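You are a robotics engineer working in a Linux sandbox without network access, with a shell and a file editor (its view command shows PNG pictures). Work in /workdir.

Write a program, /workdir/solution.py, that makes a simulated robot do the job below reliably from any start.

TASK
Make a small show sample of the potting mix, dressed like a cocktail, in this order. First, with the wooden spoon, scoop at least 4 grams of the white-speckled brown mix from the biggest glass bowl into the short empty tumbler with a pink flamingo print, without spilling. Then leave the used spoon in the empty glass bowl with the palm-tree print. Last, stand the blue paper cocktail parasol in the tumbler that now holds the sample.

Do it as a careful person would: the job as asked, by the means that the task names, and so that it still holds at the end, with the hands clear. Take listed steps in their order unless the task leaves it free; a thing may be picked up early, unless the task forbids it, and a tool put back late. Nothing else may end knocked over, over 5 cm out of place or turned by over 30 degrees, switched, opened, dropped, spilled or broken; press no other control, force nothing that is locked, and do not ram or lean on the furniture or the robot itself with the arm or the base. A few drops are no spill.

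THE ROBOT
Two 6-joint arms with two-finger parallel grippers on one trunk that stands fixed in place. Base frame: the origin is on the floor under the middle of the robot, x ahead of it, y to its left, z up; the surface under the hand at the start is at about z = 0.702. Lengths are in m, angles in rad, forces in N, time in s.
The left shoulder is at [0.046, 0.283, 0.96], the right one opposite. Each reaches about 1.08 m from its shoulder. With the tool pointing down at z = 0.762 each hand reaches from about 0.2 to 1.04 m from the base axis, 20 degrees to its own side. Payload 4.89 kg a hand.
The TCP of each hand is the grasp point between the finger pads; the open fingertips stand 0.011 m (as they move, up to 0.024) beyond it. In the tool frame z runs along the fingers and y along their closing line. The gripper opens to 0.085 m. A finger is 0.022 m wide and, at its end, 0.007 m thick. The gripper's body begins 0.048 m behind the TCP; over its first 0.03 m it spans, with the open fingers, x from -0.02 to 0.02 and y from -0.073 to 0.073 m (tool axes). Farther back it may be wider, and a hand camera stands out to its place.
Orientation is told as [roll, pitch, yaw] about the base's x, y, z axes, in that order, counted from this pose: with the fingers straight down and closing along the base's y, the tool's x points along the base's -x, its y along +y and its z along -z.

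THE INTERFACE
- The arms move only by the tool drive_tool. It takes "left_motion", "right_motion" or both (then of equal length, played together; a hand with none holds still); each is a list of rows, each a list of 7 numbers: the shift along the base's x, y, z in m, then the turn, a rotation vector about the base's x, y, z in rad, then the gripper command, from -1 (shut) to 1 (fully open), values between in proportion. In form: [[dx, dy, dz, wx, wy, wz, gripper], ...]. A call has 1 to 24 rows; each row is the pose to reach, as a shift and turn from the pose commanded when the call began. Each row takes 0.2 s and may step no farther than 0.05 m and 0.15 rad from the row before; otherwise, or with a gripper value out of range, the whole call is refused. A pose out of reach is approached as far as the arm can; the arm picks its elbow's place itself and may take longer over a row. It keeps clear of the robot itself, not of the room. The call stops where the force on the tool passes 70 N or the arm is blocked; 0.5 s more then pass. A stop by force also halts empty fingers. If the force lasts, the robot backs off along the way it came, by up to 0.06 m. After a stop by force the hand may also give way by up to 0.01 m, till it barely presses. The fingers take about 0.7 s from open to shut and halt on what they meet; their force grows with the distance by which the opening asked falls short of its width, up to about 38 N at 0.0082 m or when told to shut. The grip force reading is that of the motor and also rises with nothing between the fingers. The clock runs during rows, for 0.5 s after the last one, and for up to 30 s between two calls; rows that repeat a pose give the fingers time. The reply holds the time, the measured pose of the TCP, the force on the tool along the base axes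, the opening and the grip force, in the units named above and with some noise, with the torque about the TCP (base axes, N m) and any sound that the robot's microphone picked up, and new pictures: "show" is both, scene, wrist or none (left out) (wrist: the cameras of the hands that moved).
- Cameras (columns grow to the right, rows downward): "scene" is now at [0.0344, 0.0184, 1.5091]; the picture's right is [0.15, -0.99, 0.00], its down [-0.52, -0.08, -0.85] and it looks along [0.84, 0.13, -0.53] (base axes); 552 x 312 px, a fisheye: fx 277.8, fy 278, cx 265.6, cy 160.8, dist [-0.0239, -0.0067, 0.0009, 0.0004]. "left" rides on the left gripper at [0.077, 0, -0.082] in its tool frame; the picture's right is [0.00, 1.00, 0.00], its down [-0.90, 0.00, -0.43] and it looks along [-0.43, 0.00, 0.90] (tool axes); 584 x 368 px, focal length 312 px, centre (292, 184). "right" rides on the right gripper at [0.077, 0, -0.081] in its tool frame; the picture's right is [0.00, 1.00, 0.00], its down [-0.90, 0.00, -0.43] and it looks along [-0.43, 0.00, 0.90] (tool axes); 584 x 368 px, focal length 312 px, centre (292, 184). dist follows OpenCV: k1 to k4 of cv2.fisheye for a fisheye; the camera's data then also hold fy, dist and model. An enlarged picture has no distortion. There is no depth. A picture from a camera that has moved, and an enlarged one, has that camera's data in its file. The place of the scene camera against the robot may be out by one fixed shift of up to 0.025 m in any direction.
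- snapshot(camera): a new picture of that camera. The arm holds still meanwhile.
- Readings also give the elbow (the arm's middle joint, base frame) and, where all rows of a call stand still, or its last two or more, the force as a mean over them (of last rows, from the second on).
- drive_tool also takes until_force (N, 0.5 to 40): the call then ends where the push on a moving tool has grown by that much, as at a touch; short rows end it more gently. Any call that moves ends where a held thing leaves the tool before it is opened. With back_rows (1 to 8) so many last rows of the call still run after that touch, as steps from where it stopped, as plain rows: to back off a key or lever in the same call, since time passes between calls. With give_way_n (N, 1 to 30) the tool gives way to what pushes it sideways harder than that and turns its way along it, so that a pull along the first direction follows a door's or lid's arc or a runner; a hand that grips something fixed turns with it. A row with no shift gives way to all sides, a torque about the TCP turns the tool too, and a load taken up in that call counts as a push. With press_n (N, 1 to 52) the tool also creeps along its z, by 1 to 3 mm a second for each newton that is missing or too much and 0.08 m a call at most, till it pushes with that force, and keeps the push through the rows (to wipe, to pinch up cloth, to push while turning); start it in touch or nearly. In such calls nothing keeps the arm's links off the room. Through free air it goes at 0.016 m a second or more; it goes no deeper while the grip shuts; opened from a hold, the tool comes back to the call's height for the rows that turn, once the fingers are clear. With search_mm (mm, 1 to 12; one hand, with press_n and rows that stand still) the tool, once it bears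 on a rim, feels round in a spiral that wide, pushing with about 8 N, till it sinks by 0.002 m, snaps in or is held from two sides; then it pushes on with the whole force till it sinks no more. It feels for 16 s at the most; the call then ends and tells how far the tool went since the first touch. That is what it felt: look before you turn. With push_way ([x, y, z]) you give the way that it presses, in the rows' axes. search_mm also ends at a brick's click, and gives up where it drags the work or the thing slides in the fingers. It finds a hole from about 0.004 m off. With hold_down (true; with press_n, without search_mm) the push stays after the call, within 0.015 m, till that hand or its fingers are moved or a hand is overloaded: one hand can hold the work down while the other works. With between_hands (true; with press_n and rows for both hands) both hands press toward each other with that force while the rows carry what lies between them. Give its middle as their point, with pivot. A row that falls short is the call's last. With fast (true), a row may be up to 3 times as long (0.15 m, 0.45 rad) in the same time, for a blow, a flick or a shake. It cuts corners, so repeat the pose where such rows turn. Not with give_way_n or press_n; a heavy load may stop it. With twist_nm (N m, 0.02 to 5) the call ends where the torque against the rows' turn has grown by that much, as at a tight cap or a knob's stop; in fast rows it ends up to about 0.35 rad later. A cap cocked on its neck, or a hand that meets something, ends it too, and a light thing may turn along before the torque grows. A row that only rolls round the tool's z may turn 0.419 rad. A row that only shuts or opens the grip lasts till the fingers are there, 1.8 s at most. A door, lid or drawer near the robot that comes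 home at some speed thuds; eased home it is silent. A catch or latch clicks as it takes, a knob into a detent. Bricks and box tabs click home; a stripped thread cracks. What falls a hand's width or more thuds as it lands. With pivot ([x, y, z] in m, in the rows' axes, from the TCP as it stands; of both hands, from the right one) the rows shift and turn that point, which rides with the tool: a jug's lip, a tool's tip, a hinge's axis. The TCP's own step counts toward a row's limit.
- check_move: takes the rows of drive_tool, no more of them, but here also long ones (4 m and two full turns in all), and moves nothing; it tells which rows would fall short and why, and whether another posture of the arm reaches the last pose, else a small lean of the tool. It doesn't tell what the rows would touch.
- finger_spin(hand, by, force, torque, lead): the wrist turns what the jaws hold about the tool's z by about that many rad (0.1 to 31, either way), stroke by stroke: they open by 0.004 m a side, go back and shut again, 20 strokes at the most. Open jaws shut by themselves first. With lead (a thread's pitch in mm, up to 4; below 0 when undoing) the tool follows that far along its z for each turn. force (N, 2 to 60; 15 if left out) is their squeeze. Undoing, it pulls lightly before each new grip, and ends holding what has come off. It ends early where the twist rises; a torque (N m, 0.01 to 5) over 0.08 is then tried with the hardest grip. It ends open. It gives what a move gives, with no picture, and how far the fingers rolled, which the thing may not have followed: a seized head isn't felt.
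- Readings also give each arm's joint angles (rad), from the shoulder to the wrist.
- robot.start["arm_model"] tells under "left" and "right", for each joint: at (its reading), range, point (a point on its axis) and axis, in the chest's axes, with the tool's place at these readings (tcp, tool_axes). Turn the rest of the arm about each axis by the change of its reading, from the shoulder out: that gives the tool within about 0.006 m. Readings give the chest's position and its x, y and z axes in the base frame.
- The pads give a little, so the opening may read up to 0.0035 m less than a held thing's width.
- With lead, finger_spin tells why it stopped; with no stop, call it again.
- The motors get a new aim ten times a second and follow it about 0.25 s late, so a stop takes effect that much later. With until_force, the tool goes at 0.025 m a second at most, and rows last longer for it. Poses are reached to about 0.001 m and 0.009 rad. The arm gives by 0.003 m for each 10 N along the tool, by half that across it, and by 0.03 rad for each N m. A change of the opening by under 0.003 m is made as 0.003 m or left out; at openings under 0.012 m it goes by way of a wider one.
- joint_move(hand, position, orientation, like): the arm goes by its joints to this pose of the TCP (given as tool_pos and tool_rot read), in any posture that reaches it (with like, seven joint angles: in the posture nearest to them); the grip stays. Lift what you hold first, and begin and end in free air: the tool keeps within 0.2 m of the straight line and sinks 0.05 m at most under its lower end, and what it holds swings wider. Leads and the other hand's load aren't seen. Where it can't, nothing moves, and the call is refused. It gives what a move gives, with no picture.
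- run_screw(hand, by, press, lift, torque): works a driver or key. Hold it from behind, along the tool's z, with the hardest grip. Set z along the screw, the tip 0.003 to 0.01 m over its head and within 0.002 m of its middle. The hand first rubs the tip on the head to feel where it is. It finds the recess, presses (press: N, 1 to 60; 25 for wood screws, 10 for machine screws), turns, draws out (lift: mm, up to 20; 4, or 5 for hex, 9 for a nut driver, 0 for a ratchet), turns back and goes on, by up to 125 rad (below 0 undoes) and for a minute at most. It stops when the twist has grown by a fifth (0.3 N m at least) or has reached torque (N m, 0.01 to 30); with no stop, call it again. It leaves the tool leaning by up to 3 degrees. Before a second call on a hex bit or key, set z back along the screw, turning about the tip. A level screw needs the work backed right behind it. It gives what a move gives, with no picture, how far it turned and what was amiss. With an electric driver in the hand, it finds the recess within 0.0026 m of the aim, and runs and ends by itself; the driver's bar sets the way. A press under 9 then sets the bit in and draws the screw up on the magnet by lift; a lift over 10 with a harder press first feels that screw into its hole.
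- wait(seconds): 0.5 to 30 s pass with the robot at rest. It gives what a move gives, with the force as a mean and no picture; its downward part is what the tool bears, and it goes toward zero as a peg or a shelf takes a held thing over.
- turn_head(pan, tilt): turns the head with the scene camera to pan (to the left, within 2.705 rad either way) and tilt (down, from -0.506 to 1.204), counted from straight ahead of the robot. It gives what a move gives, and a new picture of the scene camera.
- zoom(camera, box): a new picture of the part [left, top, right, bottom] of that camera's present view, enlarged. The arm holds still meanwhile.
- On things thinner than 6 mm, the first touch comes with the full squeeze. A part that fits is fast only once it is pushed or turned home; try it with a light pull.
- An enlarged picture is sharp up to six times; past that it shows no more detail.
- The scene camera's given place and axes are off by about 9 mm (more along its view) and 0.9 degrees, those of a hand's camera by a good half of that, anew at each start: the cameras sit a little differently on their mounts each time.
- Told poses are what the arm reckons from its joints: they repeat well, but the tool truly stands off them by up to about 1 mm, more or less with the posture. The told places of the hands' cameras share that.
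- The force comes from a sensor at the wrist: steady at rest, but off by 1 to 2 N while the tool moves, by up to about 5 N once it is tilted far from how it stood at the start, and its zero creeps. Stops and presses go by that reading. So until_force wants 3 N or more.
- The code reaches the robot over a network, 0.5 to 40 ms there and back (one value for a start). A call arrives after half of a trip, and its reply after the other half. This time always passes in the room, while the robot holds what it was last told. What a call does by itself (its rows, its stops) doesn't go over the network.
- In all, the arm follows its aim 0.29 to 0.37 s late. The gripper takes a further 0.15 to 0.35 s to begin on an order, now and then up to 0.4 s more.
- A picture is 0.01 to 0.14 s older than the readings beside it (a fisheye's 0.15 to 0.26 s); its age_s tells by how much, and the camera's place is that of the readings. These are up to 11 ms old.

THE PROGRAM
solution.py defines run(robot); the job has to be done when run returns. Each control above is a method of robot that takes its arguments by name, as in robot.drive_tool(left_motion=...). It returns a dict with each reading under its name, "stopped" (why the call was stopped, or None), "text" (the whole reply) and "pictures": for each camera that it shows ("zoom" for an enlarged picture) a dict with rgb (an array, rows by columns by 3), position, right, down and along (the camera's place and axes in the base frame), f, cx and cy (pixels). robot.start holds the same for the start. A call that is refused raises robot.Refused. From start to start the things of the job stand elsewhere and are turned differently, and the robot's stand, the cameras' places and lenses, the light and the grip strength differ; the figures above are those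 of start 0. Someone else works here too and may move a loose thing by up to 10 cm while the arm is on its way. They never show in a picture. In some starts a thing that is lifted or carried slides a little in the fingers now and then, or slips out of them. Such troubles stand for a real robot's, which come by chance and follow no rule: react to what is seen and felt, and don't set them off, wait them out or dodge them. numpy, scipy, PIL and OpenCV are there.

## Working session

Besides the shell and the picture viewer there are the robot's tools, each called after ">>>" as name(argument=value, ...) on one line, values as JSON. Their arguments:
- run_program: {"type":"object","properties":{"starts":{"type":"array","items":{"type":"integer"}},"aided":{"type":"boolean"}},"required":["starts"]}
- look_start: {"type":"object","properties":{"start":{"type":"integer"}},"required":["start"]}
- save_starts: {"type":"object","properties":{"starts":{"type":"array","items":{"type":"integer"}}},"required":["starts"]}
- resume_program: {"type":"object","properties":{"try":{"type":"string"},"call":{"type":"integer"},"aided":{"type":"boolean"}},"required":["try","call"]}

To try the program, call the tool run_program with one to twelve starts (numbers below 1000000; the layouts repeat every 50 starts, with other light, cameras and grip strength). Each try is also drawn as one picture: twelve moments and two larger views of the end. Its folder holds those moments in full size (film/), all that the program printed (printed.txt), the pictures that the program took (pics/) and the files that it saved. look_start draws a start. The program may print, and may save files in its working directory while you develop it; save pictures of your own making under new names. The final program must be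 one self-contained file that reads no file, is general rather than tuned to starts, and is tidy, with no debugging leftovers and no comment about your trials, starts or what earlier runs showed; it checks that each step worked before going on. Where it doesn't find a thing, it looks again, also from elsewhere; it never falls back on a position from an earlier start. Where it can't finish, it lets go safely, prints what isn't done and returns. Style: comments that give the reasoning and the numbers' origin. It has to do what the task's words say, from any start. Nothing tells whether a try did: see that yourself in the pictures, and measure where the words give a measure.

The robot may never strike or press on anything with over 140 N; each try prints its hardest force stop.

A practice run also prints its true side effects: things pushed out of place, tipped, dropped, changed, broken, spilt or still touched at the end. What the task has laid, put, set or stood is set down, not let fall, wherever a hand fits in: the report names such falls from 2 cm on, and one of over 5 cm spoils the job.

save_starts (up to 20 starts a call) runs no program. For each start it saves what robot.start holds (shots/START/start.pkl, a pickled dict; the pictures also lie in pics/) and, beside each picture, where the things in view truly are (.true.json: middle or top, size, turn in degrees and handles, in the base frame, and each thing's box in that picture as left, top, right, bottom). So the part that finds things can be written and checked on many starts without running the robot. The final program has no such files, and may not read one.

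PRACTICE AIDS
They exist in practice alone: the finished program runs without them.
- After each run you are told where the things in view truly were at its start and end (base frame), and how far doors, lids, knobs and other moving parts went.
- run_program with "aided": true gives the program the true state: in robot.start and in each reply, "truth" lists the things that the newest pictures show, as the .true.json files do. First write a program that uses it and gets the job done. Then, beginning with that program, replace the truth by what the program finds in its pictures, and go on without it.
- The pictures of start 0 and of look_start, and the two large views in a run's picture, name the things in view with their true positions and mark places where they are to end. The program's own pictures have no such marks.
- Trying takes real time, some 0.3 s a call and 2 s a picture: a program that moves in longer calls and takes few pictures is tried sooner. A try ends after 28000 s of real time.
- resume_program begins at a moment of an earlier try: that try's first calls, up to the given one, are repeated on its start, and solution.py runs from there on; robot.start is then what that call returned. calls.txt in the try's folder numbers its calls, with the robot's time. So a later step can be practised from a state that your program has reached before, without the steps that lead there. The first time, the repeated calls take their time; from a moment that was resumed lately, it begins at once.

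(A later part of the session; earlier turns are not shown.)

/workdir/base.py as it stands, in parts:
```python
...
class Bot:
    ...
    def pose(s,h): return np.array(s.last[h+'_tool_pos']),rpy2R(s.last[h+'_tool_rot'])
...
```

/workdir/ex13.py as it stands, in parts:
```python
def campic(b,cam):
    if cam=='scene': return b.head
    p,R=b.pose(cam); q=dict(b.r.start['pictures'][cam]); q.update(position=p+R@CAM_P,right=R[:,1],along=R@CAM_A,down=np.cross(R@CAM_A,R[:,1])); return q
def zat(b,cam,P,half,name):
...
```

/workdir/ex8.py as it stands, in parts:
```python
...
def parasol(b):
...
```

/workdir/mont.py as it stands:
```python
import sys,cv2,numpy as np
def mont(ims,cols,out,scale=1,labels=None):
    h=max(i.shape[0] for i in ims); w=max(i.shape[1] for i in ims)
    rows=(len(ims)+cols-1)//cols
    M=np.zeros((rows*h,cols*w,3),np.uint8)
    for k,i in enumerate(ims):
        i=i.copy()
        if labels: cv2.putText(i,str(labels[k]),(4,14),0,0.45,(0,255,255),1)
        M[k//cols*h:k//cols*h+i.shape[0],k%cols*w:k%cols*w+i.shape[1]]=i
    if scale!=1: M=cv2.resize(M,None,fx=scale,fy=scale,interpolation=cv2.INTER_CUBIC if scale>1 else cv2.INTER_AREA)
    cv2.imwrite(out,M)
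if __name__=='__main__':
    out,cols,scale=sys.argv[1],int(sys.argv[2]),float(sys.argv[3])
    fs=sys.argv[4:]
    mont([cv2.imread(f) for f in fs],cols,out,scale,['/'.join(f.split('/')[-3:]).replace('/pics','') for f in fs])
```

View /workdir/view/a.png

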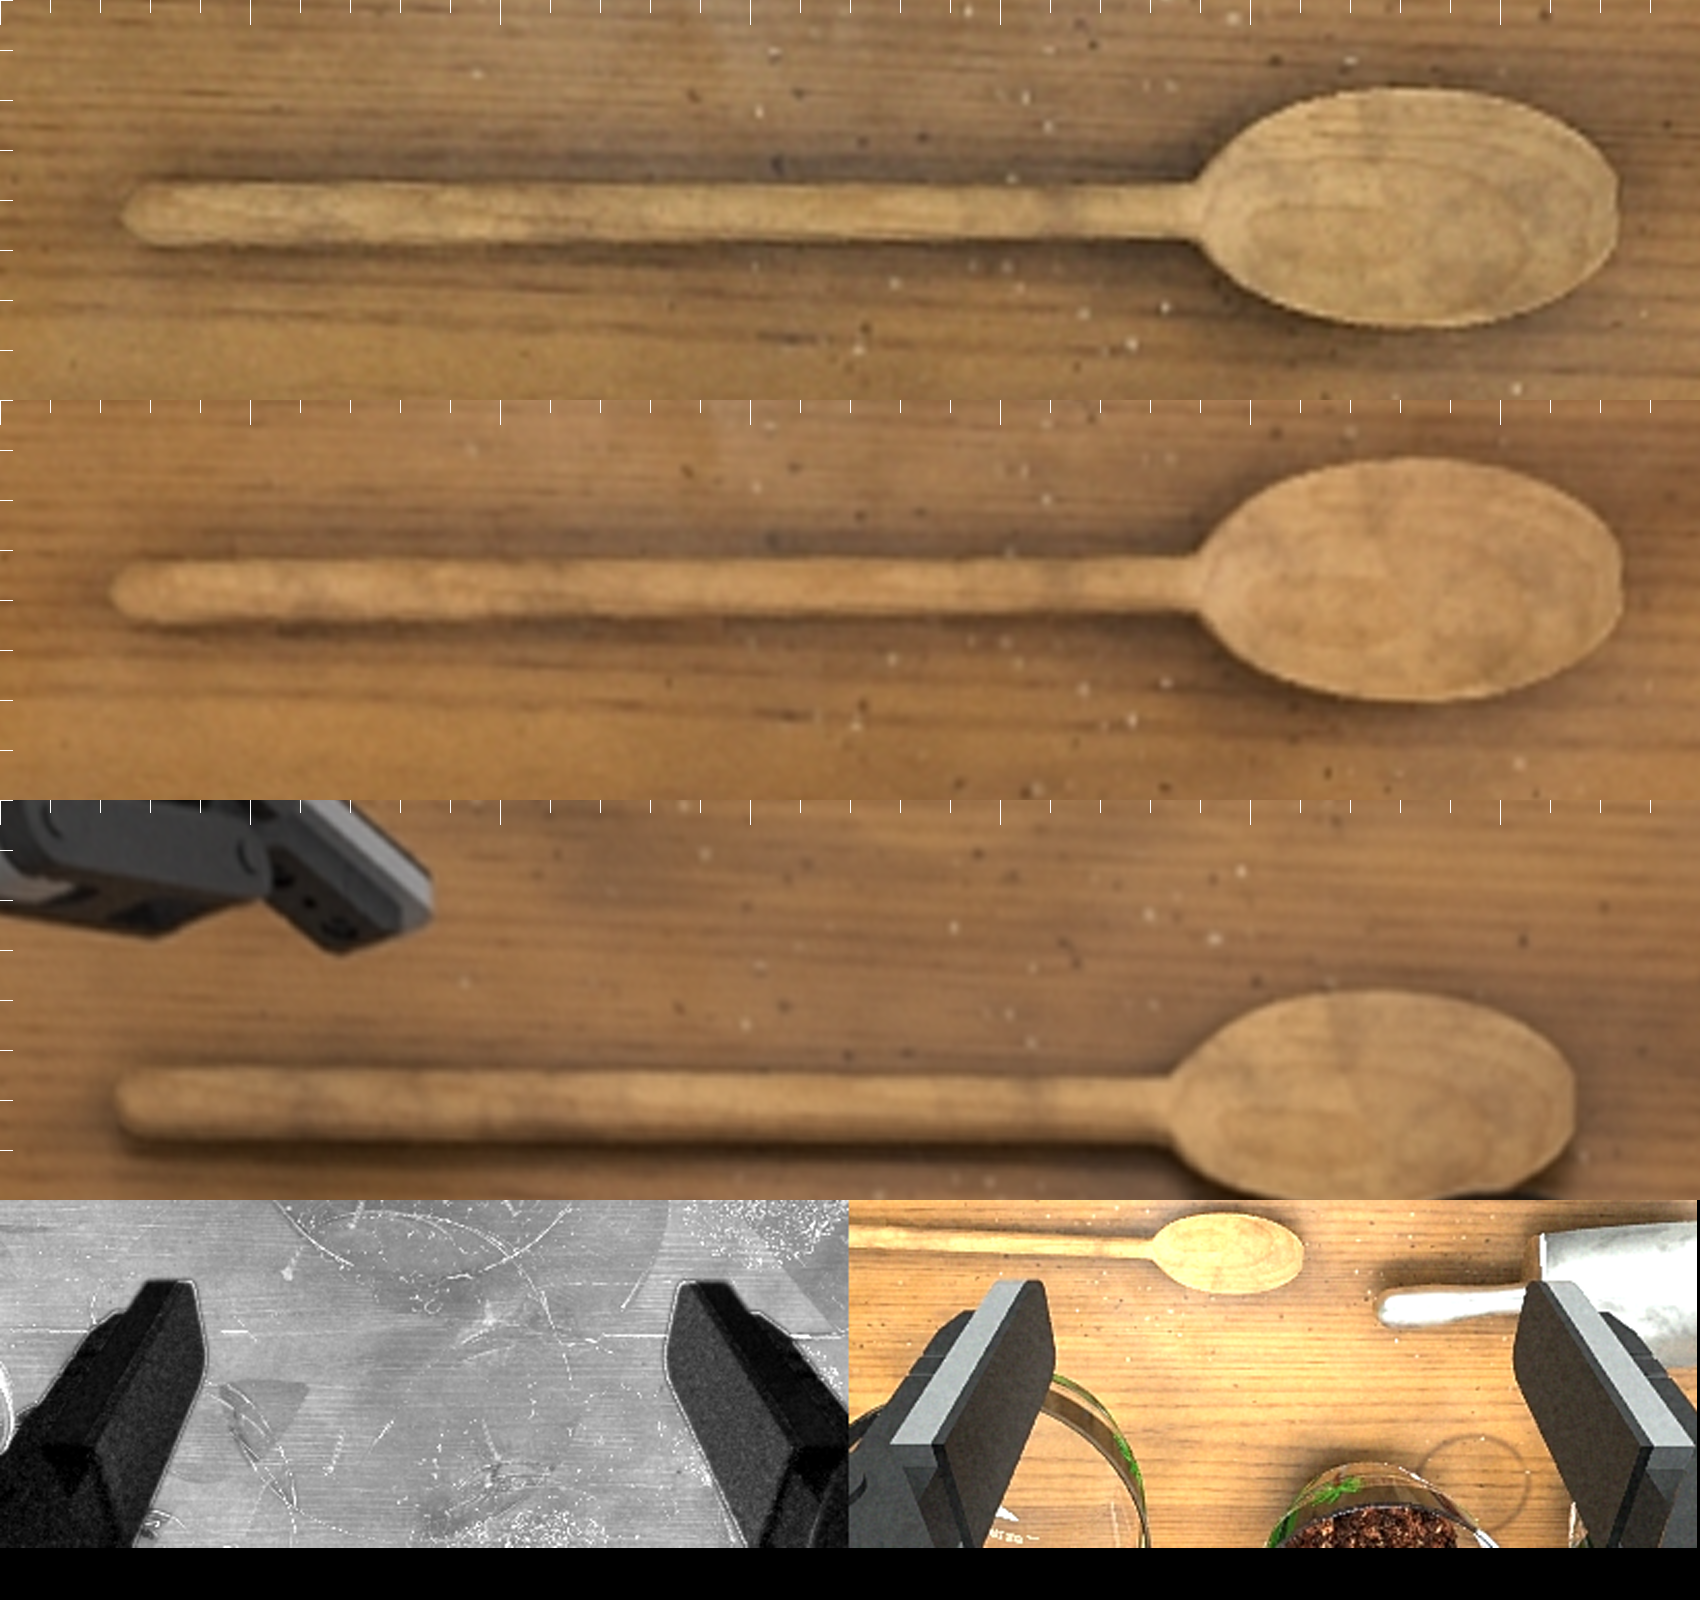

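```bash
mkdir -p /workdir/src && cd /workdir && cat > src/a_head.py <<'E'
"""Scoop a sample of potting mix into the flamingo tumbler, leave the spoon in
the empty palm-tree bowl, and stand the paper parasol in the tumbler.

The right hand works the spoon and the left hand the parasol. Things are found
by fitting their outlines to pictures. The hand cameras measure them first; the
head camera is then matched to those measurements and watches the work, since
things may be moved meanwhile and held things may slide or slip.

Lengths are in m and angles in rad. Sizes of things were measured in
pictures; sizes of the gripper come from the robot's description.
"""
import itertools
from collections import namedtuple

import cv2
import numpy as np
from scipy.interpolate import PchipInterpolator
from scipy.optimize import least_squares
from scipy.spatial.transform import Rotation

deg = np.radians
UP = np.array([0.0, 0.0, 1.0])
TABLE = 0.702

# Glassware: the radius of the rim's middle line, and the rim's height.
Glass = namedtuple("Glass", "name radius rim")
BIG = Glass("big bowl", 0.1120, TABLE + 0.113)
EMPTY = Glass("empty bowl", 0.0835, TABLE + 0.081)
SMALL = Glass("small bowl", 0.0705, TABLE + 0.073)
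TUMBLER = Glass("tumbler", 0.0350, TABLE + 0.085)

SPOON_LENGTH = 0.299
SPOON_HEAD = (0.0425, 0.024)  # half axes of its oval head
HANDLE = 0.006                # half the handle's thickness

TOOL_DOWN = np.diag([-1.0, 1.0, -1.0])       # tool axes at zero roll, pitch, yaw
CAMERA_AT = np.array([0.077, 0.0, -0.082])   # hand camera, in tool axes
CAMERA_LOOKS = np.array([-0.432, 0.0, 0.902])
FINGERTIP = 0.024                            # beyond the TCP, when nearly shut


# ---------------------------------------------------------------- geometry

def unit(v):
    v = np.asarray(v, float)
    return v / np.linalg.norm(v, axis=-1, keepdims=True)


def level(heading):
    """The horizontal unit vector with this heading."""
    return np.array([np.cos(heading), np.sin(heading), 0.0])


def frame(heading, pitch=0.0, roll=0.0):
    """Axes with x along the heading, dipped by pitch, then rolled about x."""
    angles = np.stack(np.broadcast_arrays(heading, pitch, roll), -1)
    return Rotation.from_euler("ZYX", angles).as_matrix()


def at(place, height):
    return np.array([place[0], place[1], height])


def apart(a, b):
    """Distance on the table's plan."""
    return float(np.hypot(a[0] - b[0], a[1] - b[1]))


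def wrap(angle):
    return (angle + np.pi) % (2 * np.pi) - np.pi


def climb(score, start, steps, halvings=3):
    """Pattern search for the best score; score takes many guesses at once."""
    best, steps = np.array(start, float), np.array(steps, float)
    moves = np.array(list(itertools.product(*[(0, -1, 1) if s else (0,) for s in steps])))
    for _ in range(halvings + 1):
        for _ in range(8):
            scores = score(best + moves * steps)
            pick = int(np.argmax(scores))
            best = best + moves[pick] * steps
            if pick == 0:
                break
        steps = steps / 2
    return best, float(scores[pick])


E
cat > src/b_view.py <<'E'
# ---------------------------------------------------------------- pictures

def blur(image, sigma):
    return cv2.GaussianBlur(image, (0, 0), sigma)


def lookup(image, pixels, outside=0.0):
    """Image values at pixel places; pixel centres lie at half numbers."""
    flat = np.float32(pixels).reshape(-1, 2) - 0.5
    padded = np.pad(flat, ((0, -len(flat) % 1024), (0, 0))).reshape(-1, 1024, 2)
    values = cv2.remap(image, padded, None, cv2.INTER_LINEAR,
                       borderMode=cv2.BORDER_CONSTANT, borderValue=(outside,) * 4)
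    values = values.reshape((-1,) + image.shape[2:])[:len(flat)]
    return values.reshape(pixels.shape[:-1] + image.shape[2:])


def edge_field(rgb, scale):
    """Direction of the edges at a scale in pixels, as cos and sin of twice the
    gradient's angle. Glass shows dark or bright with the light, so polarity is
    dropped; steps under about 15 % (wood grain, noise) count for little."""
    sigma = max(0.7, 0.3 * scale)
    smooth = blur(np.log(rgb + 12.0), sigma)
    gy, gx = np.gradient(smooth * sigma, axis=(0, 1))
    xx, yy, xy = (gx * gx).mean(2), (gy * gy).mean(2), (gx * gy).mean(2)
    field = np.dstack([xx - yy, 2 * xy]) / (xx + yy + 0.045 ** 2)[..., None]
    return blur(np.float32(field), max(0.6, 0.6 * scale))


class View:
    """A picture without distortion, with its camera's corrected place."""

    def __init__(self, picture, turn=np.eye(3), shift=0.0):
        self.rgb = np.float32(picture["rgb"])
        self.axes = turn @ np.array([picture[k] for k in ("right", "down", "along")]).T
        self.eye = np.array(picture["position"]) + shift
        self.focal = picture["f"]
        self.centre = np.array([picture["cx"], picture["cy"]])
        self.fields = {}

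    def project(self, points):
        local = (points - self.eye) @ self.axes
        return self.centre + self.focal * local[..., :2] / np.maximum(local[..., 2:], 1e-3)

    def rays(self, pixels):
        flat = (np.asarray(pixels, float) - self.centre) / self.focal
        return unit(np.concatenate([flat, np.ones_like(flat[..., :1])], -1) @ self.axes.T)

    def on_plane(self, pixels, height):
        rays = self.rays(pixels)
        return self.eye + rays * (height - self.eye[2]) / np.minimum(rays[..., 2:], -1e-3)

    def pixels_per_m(self, point):
        return self.focal / max((point - self.eye) @ self.axes[:, 2], 0.02)

    def shows(self, points):
        pixels = self.project(points)
        return np.all((pixels > 1) & (pixels < np.array(self.rgb.shape[1::-1]) - 1), -1)

    def colours(self, points):
        return lookup(self.rgb, self.project(points))

    def edges(self, points, tangents, scale):
        """How well an edge runs along each tangent at each point, up to 1."""
        size = scale * self.pixels_per_m(points.reshape(-1, 3).mean(0))
        octave = round(2 * np.log2(max(size, 1.0))) / 2
        if octave not in self.fields:
            self.fields[octave] = edge_field(self.rgb, 2 ** octave)
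        pixels = self.project(points)
        u, v = np.moveaxis(self.project(points + 1e-3 * tangents) - pixels, -1, 0)
        field = lookup(self.fields[octave], pixels)
        return (field[..., 0] * (v * v - u * u) - field[..., 1] * 2 * u * v) / (u * u + v * v + 1e-9)

    def plan(self, middle, half, cell):
        """A square of the level plane through middle: its points and colours."""
        ticks = np.arange(-half, half + cell / 2, cell)
        x, y = np.meshgrid(ticks, ticks)
        points = middle + np.dstack([x, y, 0 * x])
        sigma = max(0.3, 0.4 * cell * self.pixels_per_m(middle))
        return points, lookup(blur(self.rgb, sigma), self.project(points))


def scan(view, middle, half, shapes, count):
    """Slide flat outlines (points, tangents) over a level plane. Gives the best
    separate matches as (place, index of the outline)."""
    cell = 0.002
    reach = int(max(np.abs(points[:, :2]).max() for points, _ in shapes) / cell) + 2
    grid, rgb = view.plan(middle, half + reach * cell, cell)
    seen = cv2.erode(np.uint8(view.shows(grid)), np.ones((5, 5)))
    field = edge_field(rgb, 2.0) * seen[..., None]
    maps = []
    for points, tangents in shapes:
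        cols, rows = np.rint(points[:, :2] / cell).astype(int).T + reach
        u, v = tangents[:, 0], tangents[:, 1]
        total = 0.0
        for k, weight in enumerate((v * v - u * u, -2 * u * v)):
            kernel = np.zeros((2 * reach + 1,) * 2, np.float32)
            np.add.at(kernel, (rows, cols), weight / len(points))
            total = total + cv2.filter2D(field[..., k], -1, kernel)
        maps.append(total[reach:-reach, reach:-reach])
    best, which = np.max(maps, 0), np.argmax(maps, 0)
    rows, cols = np.nonzero(best == cv2.dilate(best, np.ones((13, 13))))
    order = np.argsort(-best[rows, cols])[:count]
    return [(grid[r + reach, c + reach], which[r, c]) for r, c in zip(rows[order], cols[order])]


def mount_error(pictures):
    """How a hand camera sits off its told place: (shift, roll) in its own axes.
    The open fingers are the one thing in view whose place is known exactly.
    They are grey and the table is orange, so the most orange value of each
    pixel over several pictures leaves their silhouette."""
    rgb = np.float32([p["rgb"] for p in pictures])
    warm = ((rgb[..., 0] - rgb[..., 2]) / (rgb[..., 0] + rgb[..., 2] + 60)).max(0)
    warm = np.minimum(warm, np.median(warm))
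    # Three edges of each pad (0.022 wide, 0.007 thick, ending 0.011 beyond the
    # TCP), short of its rounded corners, each with its outward direction.
    k = np.linspace(0, 1, 8)[:, None]
    edges = [((0.011, 0.0440, 0.011), (0.011, 0.0490, 0.011), (0, 0, 1)),
             ((0.007, 0.0425, 0.011), (-0.007, 0.0425, 0.011), (0, -1, 0)),
             ((-0.011, 0.0425, 0.005), (-0.011, 0.0425, -0.015), (0, -1, 0))]
    points = np.vstack([(a + k * np.subtract(b, a)) * (1, s, 1) for a, b, _ in edges for s in (1, -1)])
    outward = np.vstack([np.tile(np.multiply(n, (1, s, 1)), (8, 1)) for _, _, n in edges for s in (1, -1)])
    axes = np.array([(0, 1, 0), np.cross(CAMERA_LOOKS, (0, 1, 0)), CAMERA_LOOKS]).T
    focal, centre = pictures[0]["f"], np.array([pictures[0]["cx"], pictures[0]["cy"]])

    def contrast(guesses, image, gap):
        def shade(tool_points):
            local = (tool_points - CAMERA_AT) @ axes - guesses[:, None, :3]
            local = local @ frame(guesses[:, 3])
            return lookup(image, centre + focal * local[..., :2] / local[..., 2:]).mean(1)
        return shade(points + gap * outward) - shade(points - gap * outward)

    error = np.zeros(4)
    for sigma, gap, roll in ((8, 0.003, 0), (3, 0.001, 0), (1.2, 0.0004, 0.004)):
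        image = blur(warm, sigma)
        error, _ = climb(lambda g: contrast(g, image, gap), error, [gap, gap, gap, roll])
    return error[:3], error[3]


E
cat > src/c_things.py <<'E'
# ---------------------------------------------------------------- glassware

def circle(radius, count=72):
    """Points and tangents of a level circle about the origin."""
    angles = np.arange(count) * 2 * np.pi / count
    c, s = np.cos(angles), np.sin(angles)
    return radius * np.stack([c, s, 0 * c], -1), np.stack([-s, c, 0 * c], -1)


def fit_rim(views, glass, place):
    """Refine the middle of a rim. Gives it, and how much of the rim shows."""
    points, tangents = circle(glass.radius)
    best = at(place, glass.rim)
    for scale in (0.005, 0.0025):
        def score(middles):
            return np.mean([v.edges(middles[:, None] + points, tangents, scale).mean(1) for v in views], 0)
        best, quality = climb(score, best, [scale / 2, scale / 2, 0])
    return best, quality


def find_rims(view, glass, place, half, count=4):
    """Rims of this size near a place, as (middle, quality), the best first."""
    peaks = scan(view, at(place, glass.rim), half, [circle(glass.radius, 120)], count)
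    return sorted((fit_rim([view], glass, p) for p, _ in peaks), key=lambda fit: -fit[1])


# ---------------------------------------------------------------- spoon

# A spoon pose is (x, y, z of the tip, heading, pitch, roll). The tip lies on the
# handle's middle line, and the head's hollow faces up at zero roll.

def spoon_point(pose, back):
    """The point of the handle's middle line this far behind the tip."""
    return pose[:3] - back * frame(*pose[3:])[:, 0]


def spoon_outline(poses, eye, length=SPOON_LENGTH):
    """Silhouette points and tangents for many poses, seen from eye."""
    axes = frame(poses[:, 3], poses[:, 4], poses[:, 5])
    tip, along = poses[:, None, :3], axes[:, None, :, 0]
    a, b = SPOON_HEAD
    angles = np.linspace(-2.8, 2.8, 40)  # the neck takes the rest of the oval
    c, s = np.cos(angles), np.sin(angles)
    oval = np.stack([a * (c - 1), b * s, 0 * c + 0.002], -1) @ axes.transpose(0, 2, 1)
    points = [tip + oval]
    tangents = [unit(np.stack([-a * s, b * c, 0 * c], -1)) @ axes.transpose(0, 2, 1)]
    back = np.arange(0.09, length - 0.008, 0.01)[:, None]
    middle = tip - back * along
    # The handle widens from 0.011 at the neck to 0.013 at its end.
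    side = unit(np.cross(along, middle - eye)) * (0.0049 + 0.0054 * back)
    for sign in (1, -1):
        points.append(middle + sign * side)
        tangents.append(np.broadcast_to(along, middle.shape))
    return np.concatenate(points, 1), np.concatenate(tangents, 1)


def spoon_match(views, poses, scale, length=SPOON_LENGTH):
    return np.mean([v.edges(*spoon_outline(poses, v.eye, length), scale).mean(1) for v in views], 0)


def lying_spoon(guesses):
    """Poses from (x, y, heading) of the spoon's middle on the table. The head
    is deeper than the handle, so the tip rests a little higher."""
    x, y, heading = np.atleast_2d(guesses).T
    half = SPOON_LENGTH / 2
    return np.stack([x + half * np.cos(heading), y + half * np.sin(heading), 0 * x + TABLE + 0.011,
                     heading, 0 * x - deg(1), 0 * x], -1)


def fit_lying_spoon(views, pose):
    best = np.array([*spoon_point(pose, SPOON_LENGTH / 2)[:2], pose[3]])
    for scale in (0.005, 0.002):
        best, quality = climb(lambda g: spoon_match(views, lying_spoon(g), scale),
                              best, [scale / 2, scale / 2, scale * 4])
    return lying_spoon(best)[0], quality


def spoon_heads(view, middle, half, count):
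    """Rough poses of what looks like the spoon's head and neck on a plane."""
    headings = np.arange(0, 2 * np.pi, deg(7.5))
    poses = np.array([[*(SPOON_HEAD[0] * level(h)), h, 0, 0] for h in headings])
    shapes = list(zip(*spoon_outline(poses, 10 * UP, 0.14)))
    return [poses[k] + np.r_[place, 0, 0, 0] for place, k in scan(view, middle, half, shapes, count)]


def find_lying_spoon(view, place, half):
    fits = [fit_lying_spoon([view], p) for p in spoon_heads(view, at(place, TABLE + 0.012), half, 5)]
    return sorted(fits, key=lambda fit: -fit[1])


E
cat > lib.py <<'E'
import glob,pickle,time,sys
exec(''.join(open(f).read() for f in sorted(glob.glob('/workdir/src/[a-y]_*.py'))))
from mont import mont
def ld(r,n): return pickle.load(open(f'/workdir/runs/{r}/{n}.pkl','rb'))
def tru(p,name):
    ts=[t for t in (p.get('truth') or []) if t['name']==name]
    return min(ts,key=lambda t:t['centre'][0]) if ts else None
TN,MN,BN,SN,PN='flamingo tumbler','medium palm-print bowl','big palm-print bowl','wooden spoon','paper cocktail parasol'
def hview(p,err):
    ax=np.array([p[k] for k in('right','down','along')]).T
    return View(p,ax@frame(err[1])@ax.T,ax@err[0])
def draw(v,P,im=None,col=(0,255,0),s=1):
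    im=cv2.resize(np.uint8(v.rgb[:,:,::-1]),None,fx=s,fy=s,interpolation=cv2.INTER_CUBIC) if im is None else im
    for u in v.project(np.asarray(P).reshape(-1,3))*s:
        if np.abs(u).max()<5000: cv2.circle(im,(int(u[0]),int(u[1])),1,col,-1)
    return im
np.set_printoptions(suppress=True,linewidth=200,precision=3)
E
cat > t.py <<'E'
from lib import *
for r in ['012_start2','012_start6','012_start7','012_start8','019_start3','019_start9','019_start60','019_start111']:
    P={n:ld(r,n) for n in('cB','cM','cT','cS')}
    t0=time.time(); err=mount_error(list(P.values())); print(r,np.round(err[0]*1000,1),round(np.degrees(err[1]),2),'%.2fs'%(time.time()-t0))
    out=[]
    for n,g,name in(('cB',BIG,BN),('cM',EMPTY,MN),('cT',TUMBLER,TN)):
        c=np.array(tru(P[n],name)['centre']); f=find_rims(hview(P[n],err),g,c,0.12); f0=find_rims(View(P[n]),g,c,0.12)
        out.append('%s raw%s cal%s q %.2f %.2f'%(n,np.round((f0[0][0]-c)[:2]*1000,1),np.round((f[0][0]-c)[:2]*1000,1),f[0][1],f[1][1]))
    t=tru(P['cS'],SN); t0=time.time(); f=find_lying_spoon(hview(P['cS'],err),t['centre'],0.25)
    out.append('S %s %.1f q %.2f %.2f %.1fs'%(np.round((spoon_point(f[0][0],0.1495)-t['centre'])[:2]*1000,1),np.degrees(wrap(f[0][0][3]-deg(t['yaw']))),f[0][1],f[1][1],time.time()-t0))
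    print('   ',' | '.join(out))
E
python3 t.py
```

```text
012_start2 [-3.9 -1.6 -0.8] -0.2 0.04s
    cB raw[-2.3  3.7] cal[-4.2  0. ] q 0.46 0.16 | cM raw[-2.2  2.6] cal[-3.8 -1.4] q 0.68 0.14 | cT raw[-1.6  3.2] cal[-3.1 -0.8] q 0.67 0.25 | S [-3.5 -1.8] 0.3 q 0.55 0.23 0.7s
012_start6 [ 0.9 -1.8  1.6] 0.0 0.02s
    cB raw[-0.9  1.5] cal[-3.4  2.2] q 0.55 0.15 | cM raw[-2.  -0.3] cal[-3.4  0.6] q 0.69 0.15 | cT raw[-1.2 -0.5] cal[-2.9  0.3] q 0.66 0.19 | S [-3.2  0.1] 0.4 q 0.58 0.18 0.6s
012_start7 [-8.2 -3.9  4.9] -0.52 0.02s
    cB raw[3.3 8.3] cal[-3.4 -0.6] q 0.48 0.16 | cM raw[0.3 7.8] cal[-2.9 -0.6] q 0.72 0.14 | cT raw[1.5 8.2] cal[-2.  -0.8] q 0.69 0.27 | S [-2.  -0.2] 0.6 q 0.57 0.21 0.6s
012_start8 [4.2 3.4 3.3] -0.23 0.03s
    cB raw[-6.5 -3.7] cal[-2.6  0.9] q 0.51 0.15 | cM raw[-5.5 -4.6] cal[-1.5 -0.5] q 0.70 0.17 | cT raw[-4.6 -4.5] cal[-0.8 -0.3] q 0.64 0.14 | S [-0.6  0.9] 0.3 q 0.56 0.21 0.6s
019_start3 [ 1.6 -4.1 10.4] -0.14 0.02s
    cB raw[8.3 3.8] cal[-0.9  1.8] q 0.60 0.15 | cM raw[ 8.9 -0.9] cal[-1.2  0.3] q 0.70 0.12 | cT raw[ 2.1 -0.9] cal[-0.3  0.6] q 0.63 0.19 | S [-0.4  0.3] 0.4 q 0.51 0.25 0.6s
019_start9 [ 3.9  0.8 -4.9] 0.03 0.02s
    cB raw[-1.8 -5.9] cal[-1.1  0.5] q 0.57 0.15 | cM raw[-0.2 -4.5] cal[-0.5 -0.5] q 0.70 0.12 | cT raw[-0.2 -3.8] cal[0.2 0.2] q 0.61 0.20 | S [-0.2 -0.2] 0.3 q 0.55 0.25 0.6s
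019_start60 [-3.3 -0.1  1.3] -0.23 0.02s
    cB raw[-2.5  2.8] cal[-2.6 -0.5] q 0.58 0.14 | cM raw[-2.2  2.3] cal[-2.  -1.2] q 0.69 0.15 | cT raw[-2.   2.9] cal[-2.  -0.6] q 0.64 0.21 | S [-2.2 -0.7] 0.1 q 0.57 0.27 0.6s
019_start111 [-0.8 -4.6  4.4] -0.43 0.02s
    cB raw[5.4 2.8] cal[-2.3  1.5] q 0.54 0.16 | cM raw[2.  1.7] cal[-1.8  0.6] q 0.69 0.16 | cT raw[2.6 2.2] cal[-1.7  0.9] q 0.63 0.20 | S [-1.3  0.5] 0.1 q 0.56 0.26 0.6s
```

```bash
cd /workdir && cat > t.py <<'E'
from lib import *
E=[]
for k in range(20):
    s=pickle.load(open(f'shots/{k}/start.pkl','rb'))
    for h in('left','right'):
        e=mount_error([s['pictures'][h]]); E.append([*(e[0]*1000),np.degrees(e[1]),s['pictures'][h]['f']])
E=np.array(E); print(np.round(E[:14],1).T); print(np.median(E,0),E.mean(0),E.std(0))
# head camera, raw
for r in ['019_start3','019_start9','019_start60','019_start111']:
    n,f=ld(r,'hnear'),ld(r,'hfar'); out=[]
    for p,g,name,c0,half in((f,BIG,BN,(0.8,-0.02),0.3),(f,EMPTY,MN,(0.8,-0.02),0.3),(n,EMPTY,MN,(0.45,-0.05),0.3),(n,TUMBLER,TN,(0.45,-0.05),0.3),(f,SMALL,'small palm-print bowl',(0.8,-0.02),0.3)):
        c=np.array(tru(dict(truth=p['all']),name)['centre']); F=find_rims(View(p),g,c0,half)
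        out.append('%s %s q %.2f %.2f %.2f'%(g.name[:3],np.round((F[0][0]-c)[:2]*1000),F[0][1],F[1][1],F[2][1]))
    t=tru(dict(truth=n['all']),SN); F=find_lying_spoon(View(n),(0.45,-0.05),0.3)
    out.append('S %s %.1f q %.2f %.2f'%(np.round((spoon_point(F[0][0],0.1495)-t['centre'])[:2]*1000),np.degrees(wrap(F[0][0][3]-deg(t['yaw']))),F[0][1],F[1][1]))
    print(r,' | '.join(out))
E
python3 t.py
```

```text
[[ -2.7   3.1   6.9   1.6   3.2  -3.1   0.1  -1.5  -4.4   3.2   0.9   3.3   0.    0.6]
 [ 10.3  -0.6  -2.5   1.6  -0.6  -1.7  10.8  -6.8   7.8  -5.2   1.   -1.7  -1.4  -2.1]
 [ -5.7  -1.4   2.6   3.9  -5.3  -0.1   2.5   1.4 -16.9  10.4  -0.4  -5.1   0.4   0.5]
 [ -0.6  -0.5  -0.3  -1.3   3.2   0.    0.6   0.5  -0.5  -0.3  -0.6  -1.6   0.    0.2]
 [311.6 311.6 311.6 311.6 311.6 311.6 311.6 311.6 311.6 311.6 311.6 311.6 311.6 311.6]]
[  0.05   -1.263   0.15    0.    311.6  ] [  0.104  -0.648  -0.207   0.035 311.6  ] [3.307 4.292 5.732 0.806 0.   ]Traceback (most recent call last):
  File "/workdir/t.py", line 12, in <module>
    c=np.array(tru(dict(truth=p['all']),name)['centre']); F=find_rims(View(p),g,c0,half)
               ~~~~~~~~~~~~~~~~~~~~~~~~~~~~~~^^^^^^^^^^
TypeError: 'NoneType' object is not subscriptable
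```

```bash
cd /workdir && ls && ls src runs && cat src/a_head.py src/b_view.py
```

```text
base.py
ex1.py
ex10.py
ex10h.py
ex11.py
ex12.py
ex13.py
ex14.py
ex2.py
ex3.py
ex4.py
ex5.py
ex6.py
ex7.py
ex8.py
ex8h.py
ex9.py
kin.py
lib.py
mont.py
pics
runs
shots
solution.py
src
start0
t.py
tab.py
view
runs:
002_start1
003_start0
004_start0
005_start3
006_start3
007_start0
008_start1
009_start1
010_start1
011_start1
012_start2
012_start6
012_start7
012_start8
013_start8
014_start10
014_start3
014_start4
014_start5
014_start8
014_start9
015_start4
016_start1
016_start5
016_start7
016_start8
016_start9
017_start3
018_start2
019_start111
019_start3
019_start60
019_start9
020_start60

src:
a_head.py
b_view.py
c_things.py
"""Scoop a sample of potting mix into the flamingo tumbler, leave the spoon in
the empty palm-tree bowl, and stand the paper parasol in the tumbler.

The right hand works the spoon and the left hand the parasol. Things are found
by fitting their outlines to pictures. The hand cameras measure them first; the
head camera is then matched to those measurements and watches the work, since
things may be moved meanwhile and held things may slide or slip.

Lengths are in m and angles in rad. Sizes of things were measured in
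pictures; sizes of the gripper come from the robot's description.
"""
import itertools
from collections import namedtuple

import cv2
import numpy as np
from scipy.interpolate import PchipInterpolator
from scipy.optimize import least_squares
from scipy.spatial.transform import Rotation

deg = np.radians
UP = np.array([0.0, 0.0, 1.0])
TABLE = 0.702

# Glassware: the radius of the rim's middle line, and the rim's height.
Glass = namedtuple("Glass", "name radius rim")
BIG = Glass("big bowl", 0.1120, TABLE + 0.113)
EMPTY = Glass("empty bowl", 0.0835, TABLE + 0.081)
SMALL = Glass("small bowl", 0.0705, TABLE + 0.073)
TUMBLER = Glass("tumbler", 0.0350, TABLE + 0.085)

SPOON_LENGTH = 0.299
SPOON_HEAD = (0.0425, 0.024)  # half axes of its oval head
HANDLE = 0.006                # half the handle's thickness

TOOL_DOWN = np.diag([-1.0, 1.0, -1.0])       # tool axes at zero roll, pitch, yaw
CAMERA_AT = np.array([0.077, 0.0, -0.082])   # hand camera, in tool axes
CAMERA_LOOKS = np.array([-0.432, 0.0, 0.902])
FINGERTIP = 0.024                            # beyond the TCP, when nearly shut


# ---------------------------------------------------------------- geometry

def unit(v):
    v = np.asarray(v, float)
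    return v / np.linalg.norm(v, axis=-1, keepdims=True)


def level(heading):
    """The horizontal unit vector with this heading."""
    return np.array([np.cos(heading), np.sin(heading), 0.0])


def frame(heading, pitch=0.0, roll=0.0):
    """Axes with x along the heading, dipped by pitch, then rolled about x."""
    angles = np.stack(np.broadcast_arrays(heading, pitch, roll), -1)
    return Rotation.from_euler("ZYX", angles).as_matrix()


def at(place, height):
    return np.array([place[0], place[1], height])


def apart(a, b):
    """Distance on the table's plan."""
    return float(np.hypot(a[0] - b[0], a[1] - b[1]))


def wrap(angle):
    return (angle + np.pi) % (2 * np.pi) - np.pi


def climb(score, start, steps, halvings=3):
    """Pattern search for the best score; score takes many guesses at once."""
    best, steps = np.array(start, float), np.array(steps, float)
    moves = np.array(list(itertools.product(*[(0, -1, 1) if s else (0,) for s in steps])))
    for _ in range(halvings + 1):
        for _ in range(8):
            scores = score(best + moves * steps)
            pick = int(np.argmax(scores))
            best = best + moves[pick] * steps
            if pick == 0:
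                break
        steps = steps / 2
    return best, float(scores[pick])


# ---------------------------------------------------------------- pictures

def blur(image, sigma):
    return cv2.GaussianBlur(image, (0, 0), sigma)


def lookup(image, pixels, outside=0.0):
    """Image values at pixel places; pixel centres lie at half numbers."""
    flat = np.float32(pixels).reshape(-1, 2) - 0.5
    padded = np.pad(flat, ((0, -len(flat) % 1024), (0, 0))).reshape(-1, 1024, 2)
    values = cv2.remap(image, padded, None, cv2.INTER_LINEAR,
                       borderMode=cv2.BORDER_CONSTANT, borderValue=(outside,) * 4)
    values = values.reshape((-1,) + image.shape[2:])[:len(flat)]
    return values.reshape(pixels.shape[:-1] + image.shape[2:])


def edge_field(rgb, scale):
    """Direction of the edges at a scale in pixels, as cos and sin of twice the
    gradient's angle. Glass shows dark or bright with the light, so polarity is
    dropped; steps under about 15 % (wood grain, noise) count for little."""
    sigma = max(0.7, 0.3 * scale)
    smooth = blur(np.log(rgb + 12.0), sigma)
    gy, gx = np.gradient(smooth * sigma, axis=(0, 1))
    xx, yy, xy = (gx * gx).mean(2), (gy * gy).mean(2), (gx * gy).mean(2)
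    field = np.dstack([xx - yy, 2 * xy]) / (xx + yy + 0.045 ** 2)[..., None]
    return blur(np.float32(field), max(0.6, 0.6 * scale))


class View:
    """A picture without distortion, with its camera's corrected place."""

    def __init__(self, picture, turn=np.eye(3), shift=0.0):
        self.rgb = np.float32(picture["rgb"])
        self.axes = turn @ np.array([picture[k] for k in ("right", "down", "along")]).T
        self.eye = np.array(picture["position"]) + shift
        self.focal = picture["f"]
        self.centre = np.array([picture["cx"], picture["cy"]])
        self.fields = {}

    def project(self, points):
        local = (points - self.eye) @ self.axes
        return self.centre + self.focal * local[..., :2] / np.maximum(local[..., 2:], 1e-3)

    def rays(self, pixels):
        flat = (np.asarray(pixels, float) - self.centre) / self.focal
        return unit(np.concatenate([flat, np.ones_like(flat[..., :1])], -1) @ self.axes.T)

    def on_plane(self, pixels, height):
        rays = self.rays(pixels)
        return self.eye + rays * (height - self.eye[2]) / np.minimum(rays[..., 2:], -1e-3)

    def pixels_per_m(self, point):
        return self.focal / max((point - self.eye) @ self.axes[:, 2], 0.02)

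    def shows(self, points):
        pixels = self.project(points)
        return np.all((pixels > 1) & (pixels < np.array(self.rgb.shape[1::-1]) - 1), -1)

    def colours(self, points):
        return lookup(self.rgb, self.project(points))

    def edges(self, points, tangents, scale):
        """How well an edge runs along each tangent at each point, up to 1."""
        size = scale * self.pixels_per_m(points.reshape(-1, 3).mean(0))
        octave = round(2 * np.log2(max(size, 1.0))) / 2
        if octave not in self.fields:
            self.fields[octave] = edge_field(self.rgb, 2 ** octave)
        pixels = self.project(points)
        u, v = np.moveaxis(self.project(points + 1e-3 * tangents) - pixels, -1, 0)
        field = lookup(self.fields[octave], pixels)
        return (field[..., 0] * (v * v - u * u) - field[..., 1] * 2 * u * v) / (u * u + v * v + 1e-9)

    def plan(self, middle, half, cell):
        """A square of the level plane through middle: its points and colours."""
        ticks = np.arange(-half, half + cell / 2, cell)
        x, y = np.meshgrid(ticks, ticks)
        points = middle + np.dstack([x, y, 0 * x])
        sigma = max(0.3, 0.4 * cell * self.pixels_per_m(middle))
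        return points, lookup(blur(self.rgb, sigma), self.project(points))


def scan(view, middle, half, shapes, count):
    """Slide flat outlines (points, tangents) over a level plane. Gives the best
    separate matches as (place, index of the outline)."""
    cell = 0.002
    reach = int(max(np.abs(points[:, :2]).max() for points, _ in shapes) / cell) + 2
    grid, rgb = view.plan(middle, half + reach * cell, cell)
    seen = cv2.erode(np.uint8(view.shows(grid)), np.ones((5, 5)))
    field = edge_field(rgb, 2.0) * seen[..., None]
    maps = []
    for points, tangents in shapes:
        cols, rows = np.rint(points[:, :2] / cell).astype(int).T + reach
        u, v = tangents[:, 0], tangents[:, 1]
        total = 0.0
        for k, weight in enumerate((v * v - u * u, -2 * u * v)):
            kernel = np.zeros((2 * reach + 1,) * 2, np.float32)
            np.add.at(kernel, (rows, cols), weight / len(points))
            total = total + cv2.filter2D(field[..., k], -1, kernel)
        maps.append(total[reach:-reach, reach:-reach])
    best, which = np.max(maps, 0), np.argmax(maps, 0)
    rows, cols = np.nonzero(best == cv2.dilate(best, np.ones((13, 13))))
    order = np.argsort(-best[rows, cols])[:count]
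    return [(grid[r + reach, c + reach], which[r, c]) for r, c in zip(rows[order], cols[order])]


def mount_error(pictures):
    """How a hand camera sits off its told place: (shift, roll) in its own axes.
    The open fingers are the one thing in view whose place is known exactly.
    They are grey and the table is orange, so the most orange value of each
    pixel over several pictures leaves their silhouette."""
    rgb = np.float32([p["rgb"] for p in pictures])
    warm = ((rgb[..., 0] - rgb[..., 2]) / (rgb[..., 0] + rgb[..., 2] + 60)).max(0)
    warm = np.minimum(warm, np.median(warm))
    # Three edges of each pad (0.022 wide, 0.007 thick, ending 0.011 beyond the
    # TCP), short of its rounded corners, each with its outward direction.
    k = np.linspace(0, 1, 8)[:, None]
    edges = [((0.011, 0.0440, 0.011), (0.011, 0.0490, 0.011), (0, 0, 1)),
             ((0.007, 0.0425, 0.011), (-0.007, 0.0425, 0.011), (0, -1, 0)),
             ((-0.011, 0.0425, 0.005), (-0.011, 0.0425, -0.015), (0, -1, 0))]
    points = np.vstack([(a + k * np.subtract(b, a)) * (1, s, 1) for a, b, _ in edges for s in (1, -1)])
    outward = np.vstack([np.tile(np.multiply(n, (1, s, 1)), (8, 1)) for _, _, n in edges for s in (1, -1)])
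    axes = np.array([(0, 1, 0), np.cross(CAMERA_LOOKS, (0, 1, 0)), CAMERA_LOOKS]).T
    focal, centre = pictures[0]["f"], np.array([pictures[0]["cx"], pictures[0]["cy"]])

    def contrast(guesses, image, gap):
        def shade(tool_points):
            local = (tool_points - CAMERA_AT) @ axes - guesses[:, None, :3]
            local = local @ frame(guesses[:, 3])
            return lookup(image, centre + focal * local[..., :2] / local[..., 2:]).mean(1)
        return shade(points + gap * outward) - shade(points - gap * outward)

    error = np.zeros(4)
    for sigma, gap, roll in ((8, 0.003, 0), (3, 0.001, 0), (1.2, 0.0004, 0.004)):
        image = blur(warm, sigma)
        error, _ = climb(lambda g: contrast(g, image, gap), error, [gap, gap, gap, roll])
    return error[:3], error[3]
```

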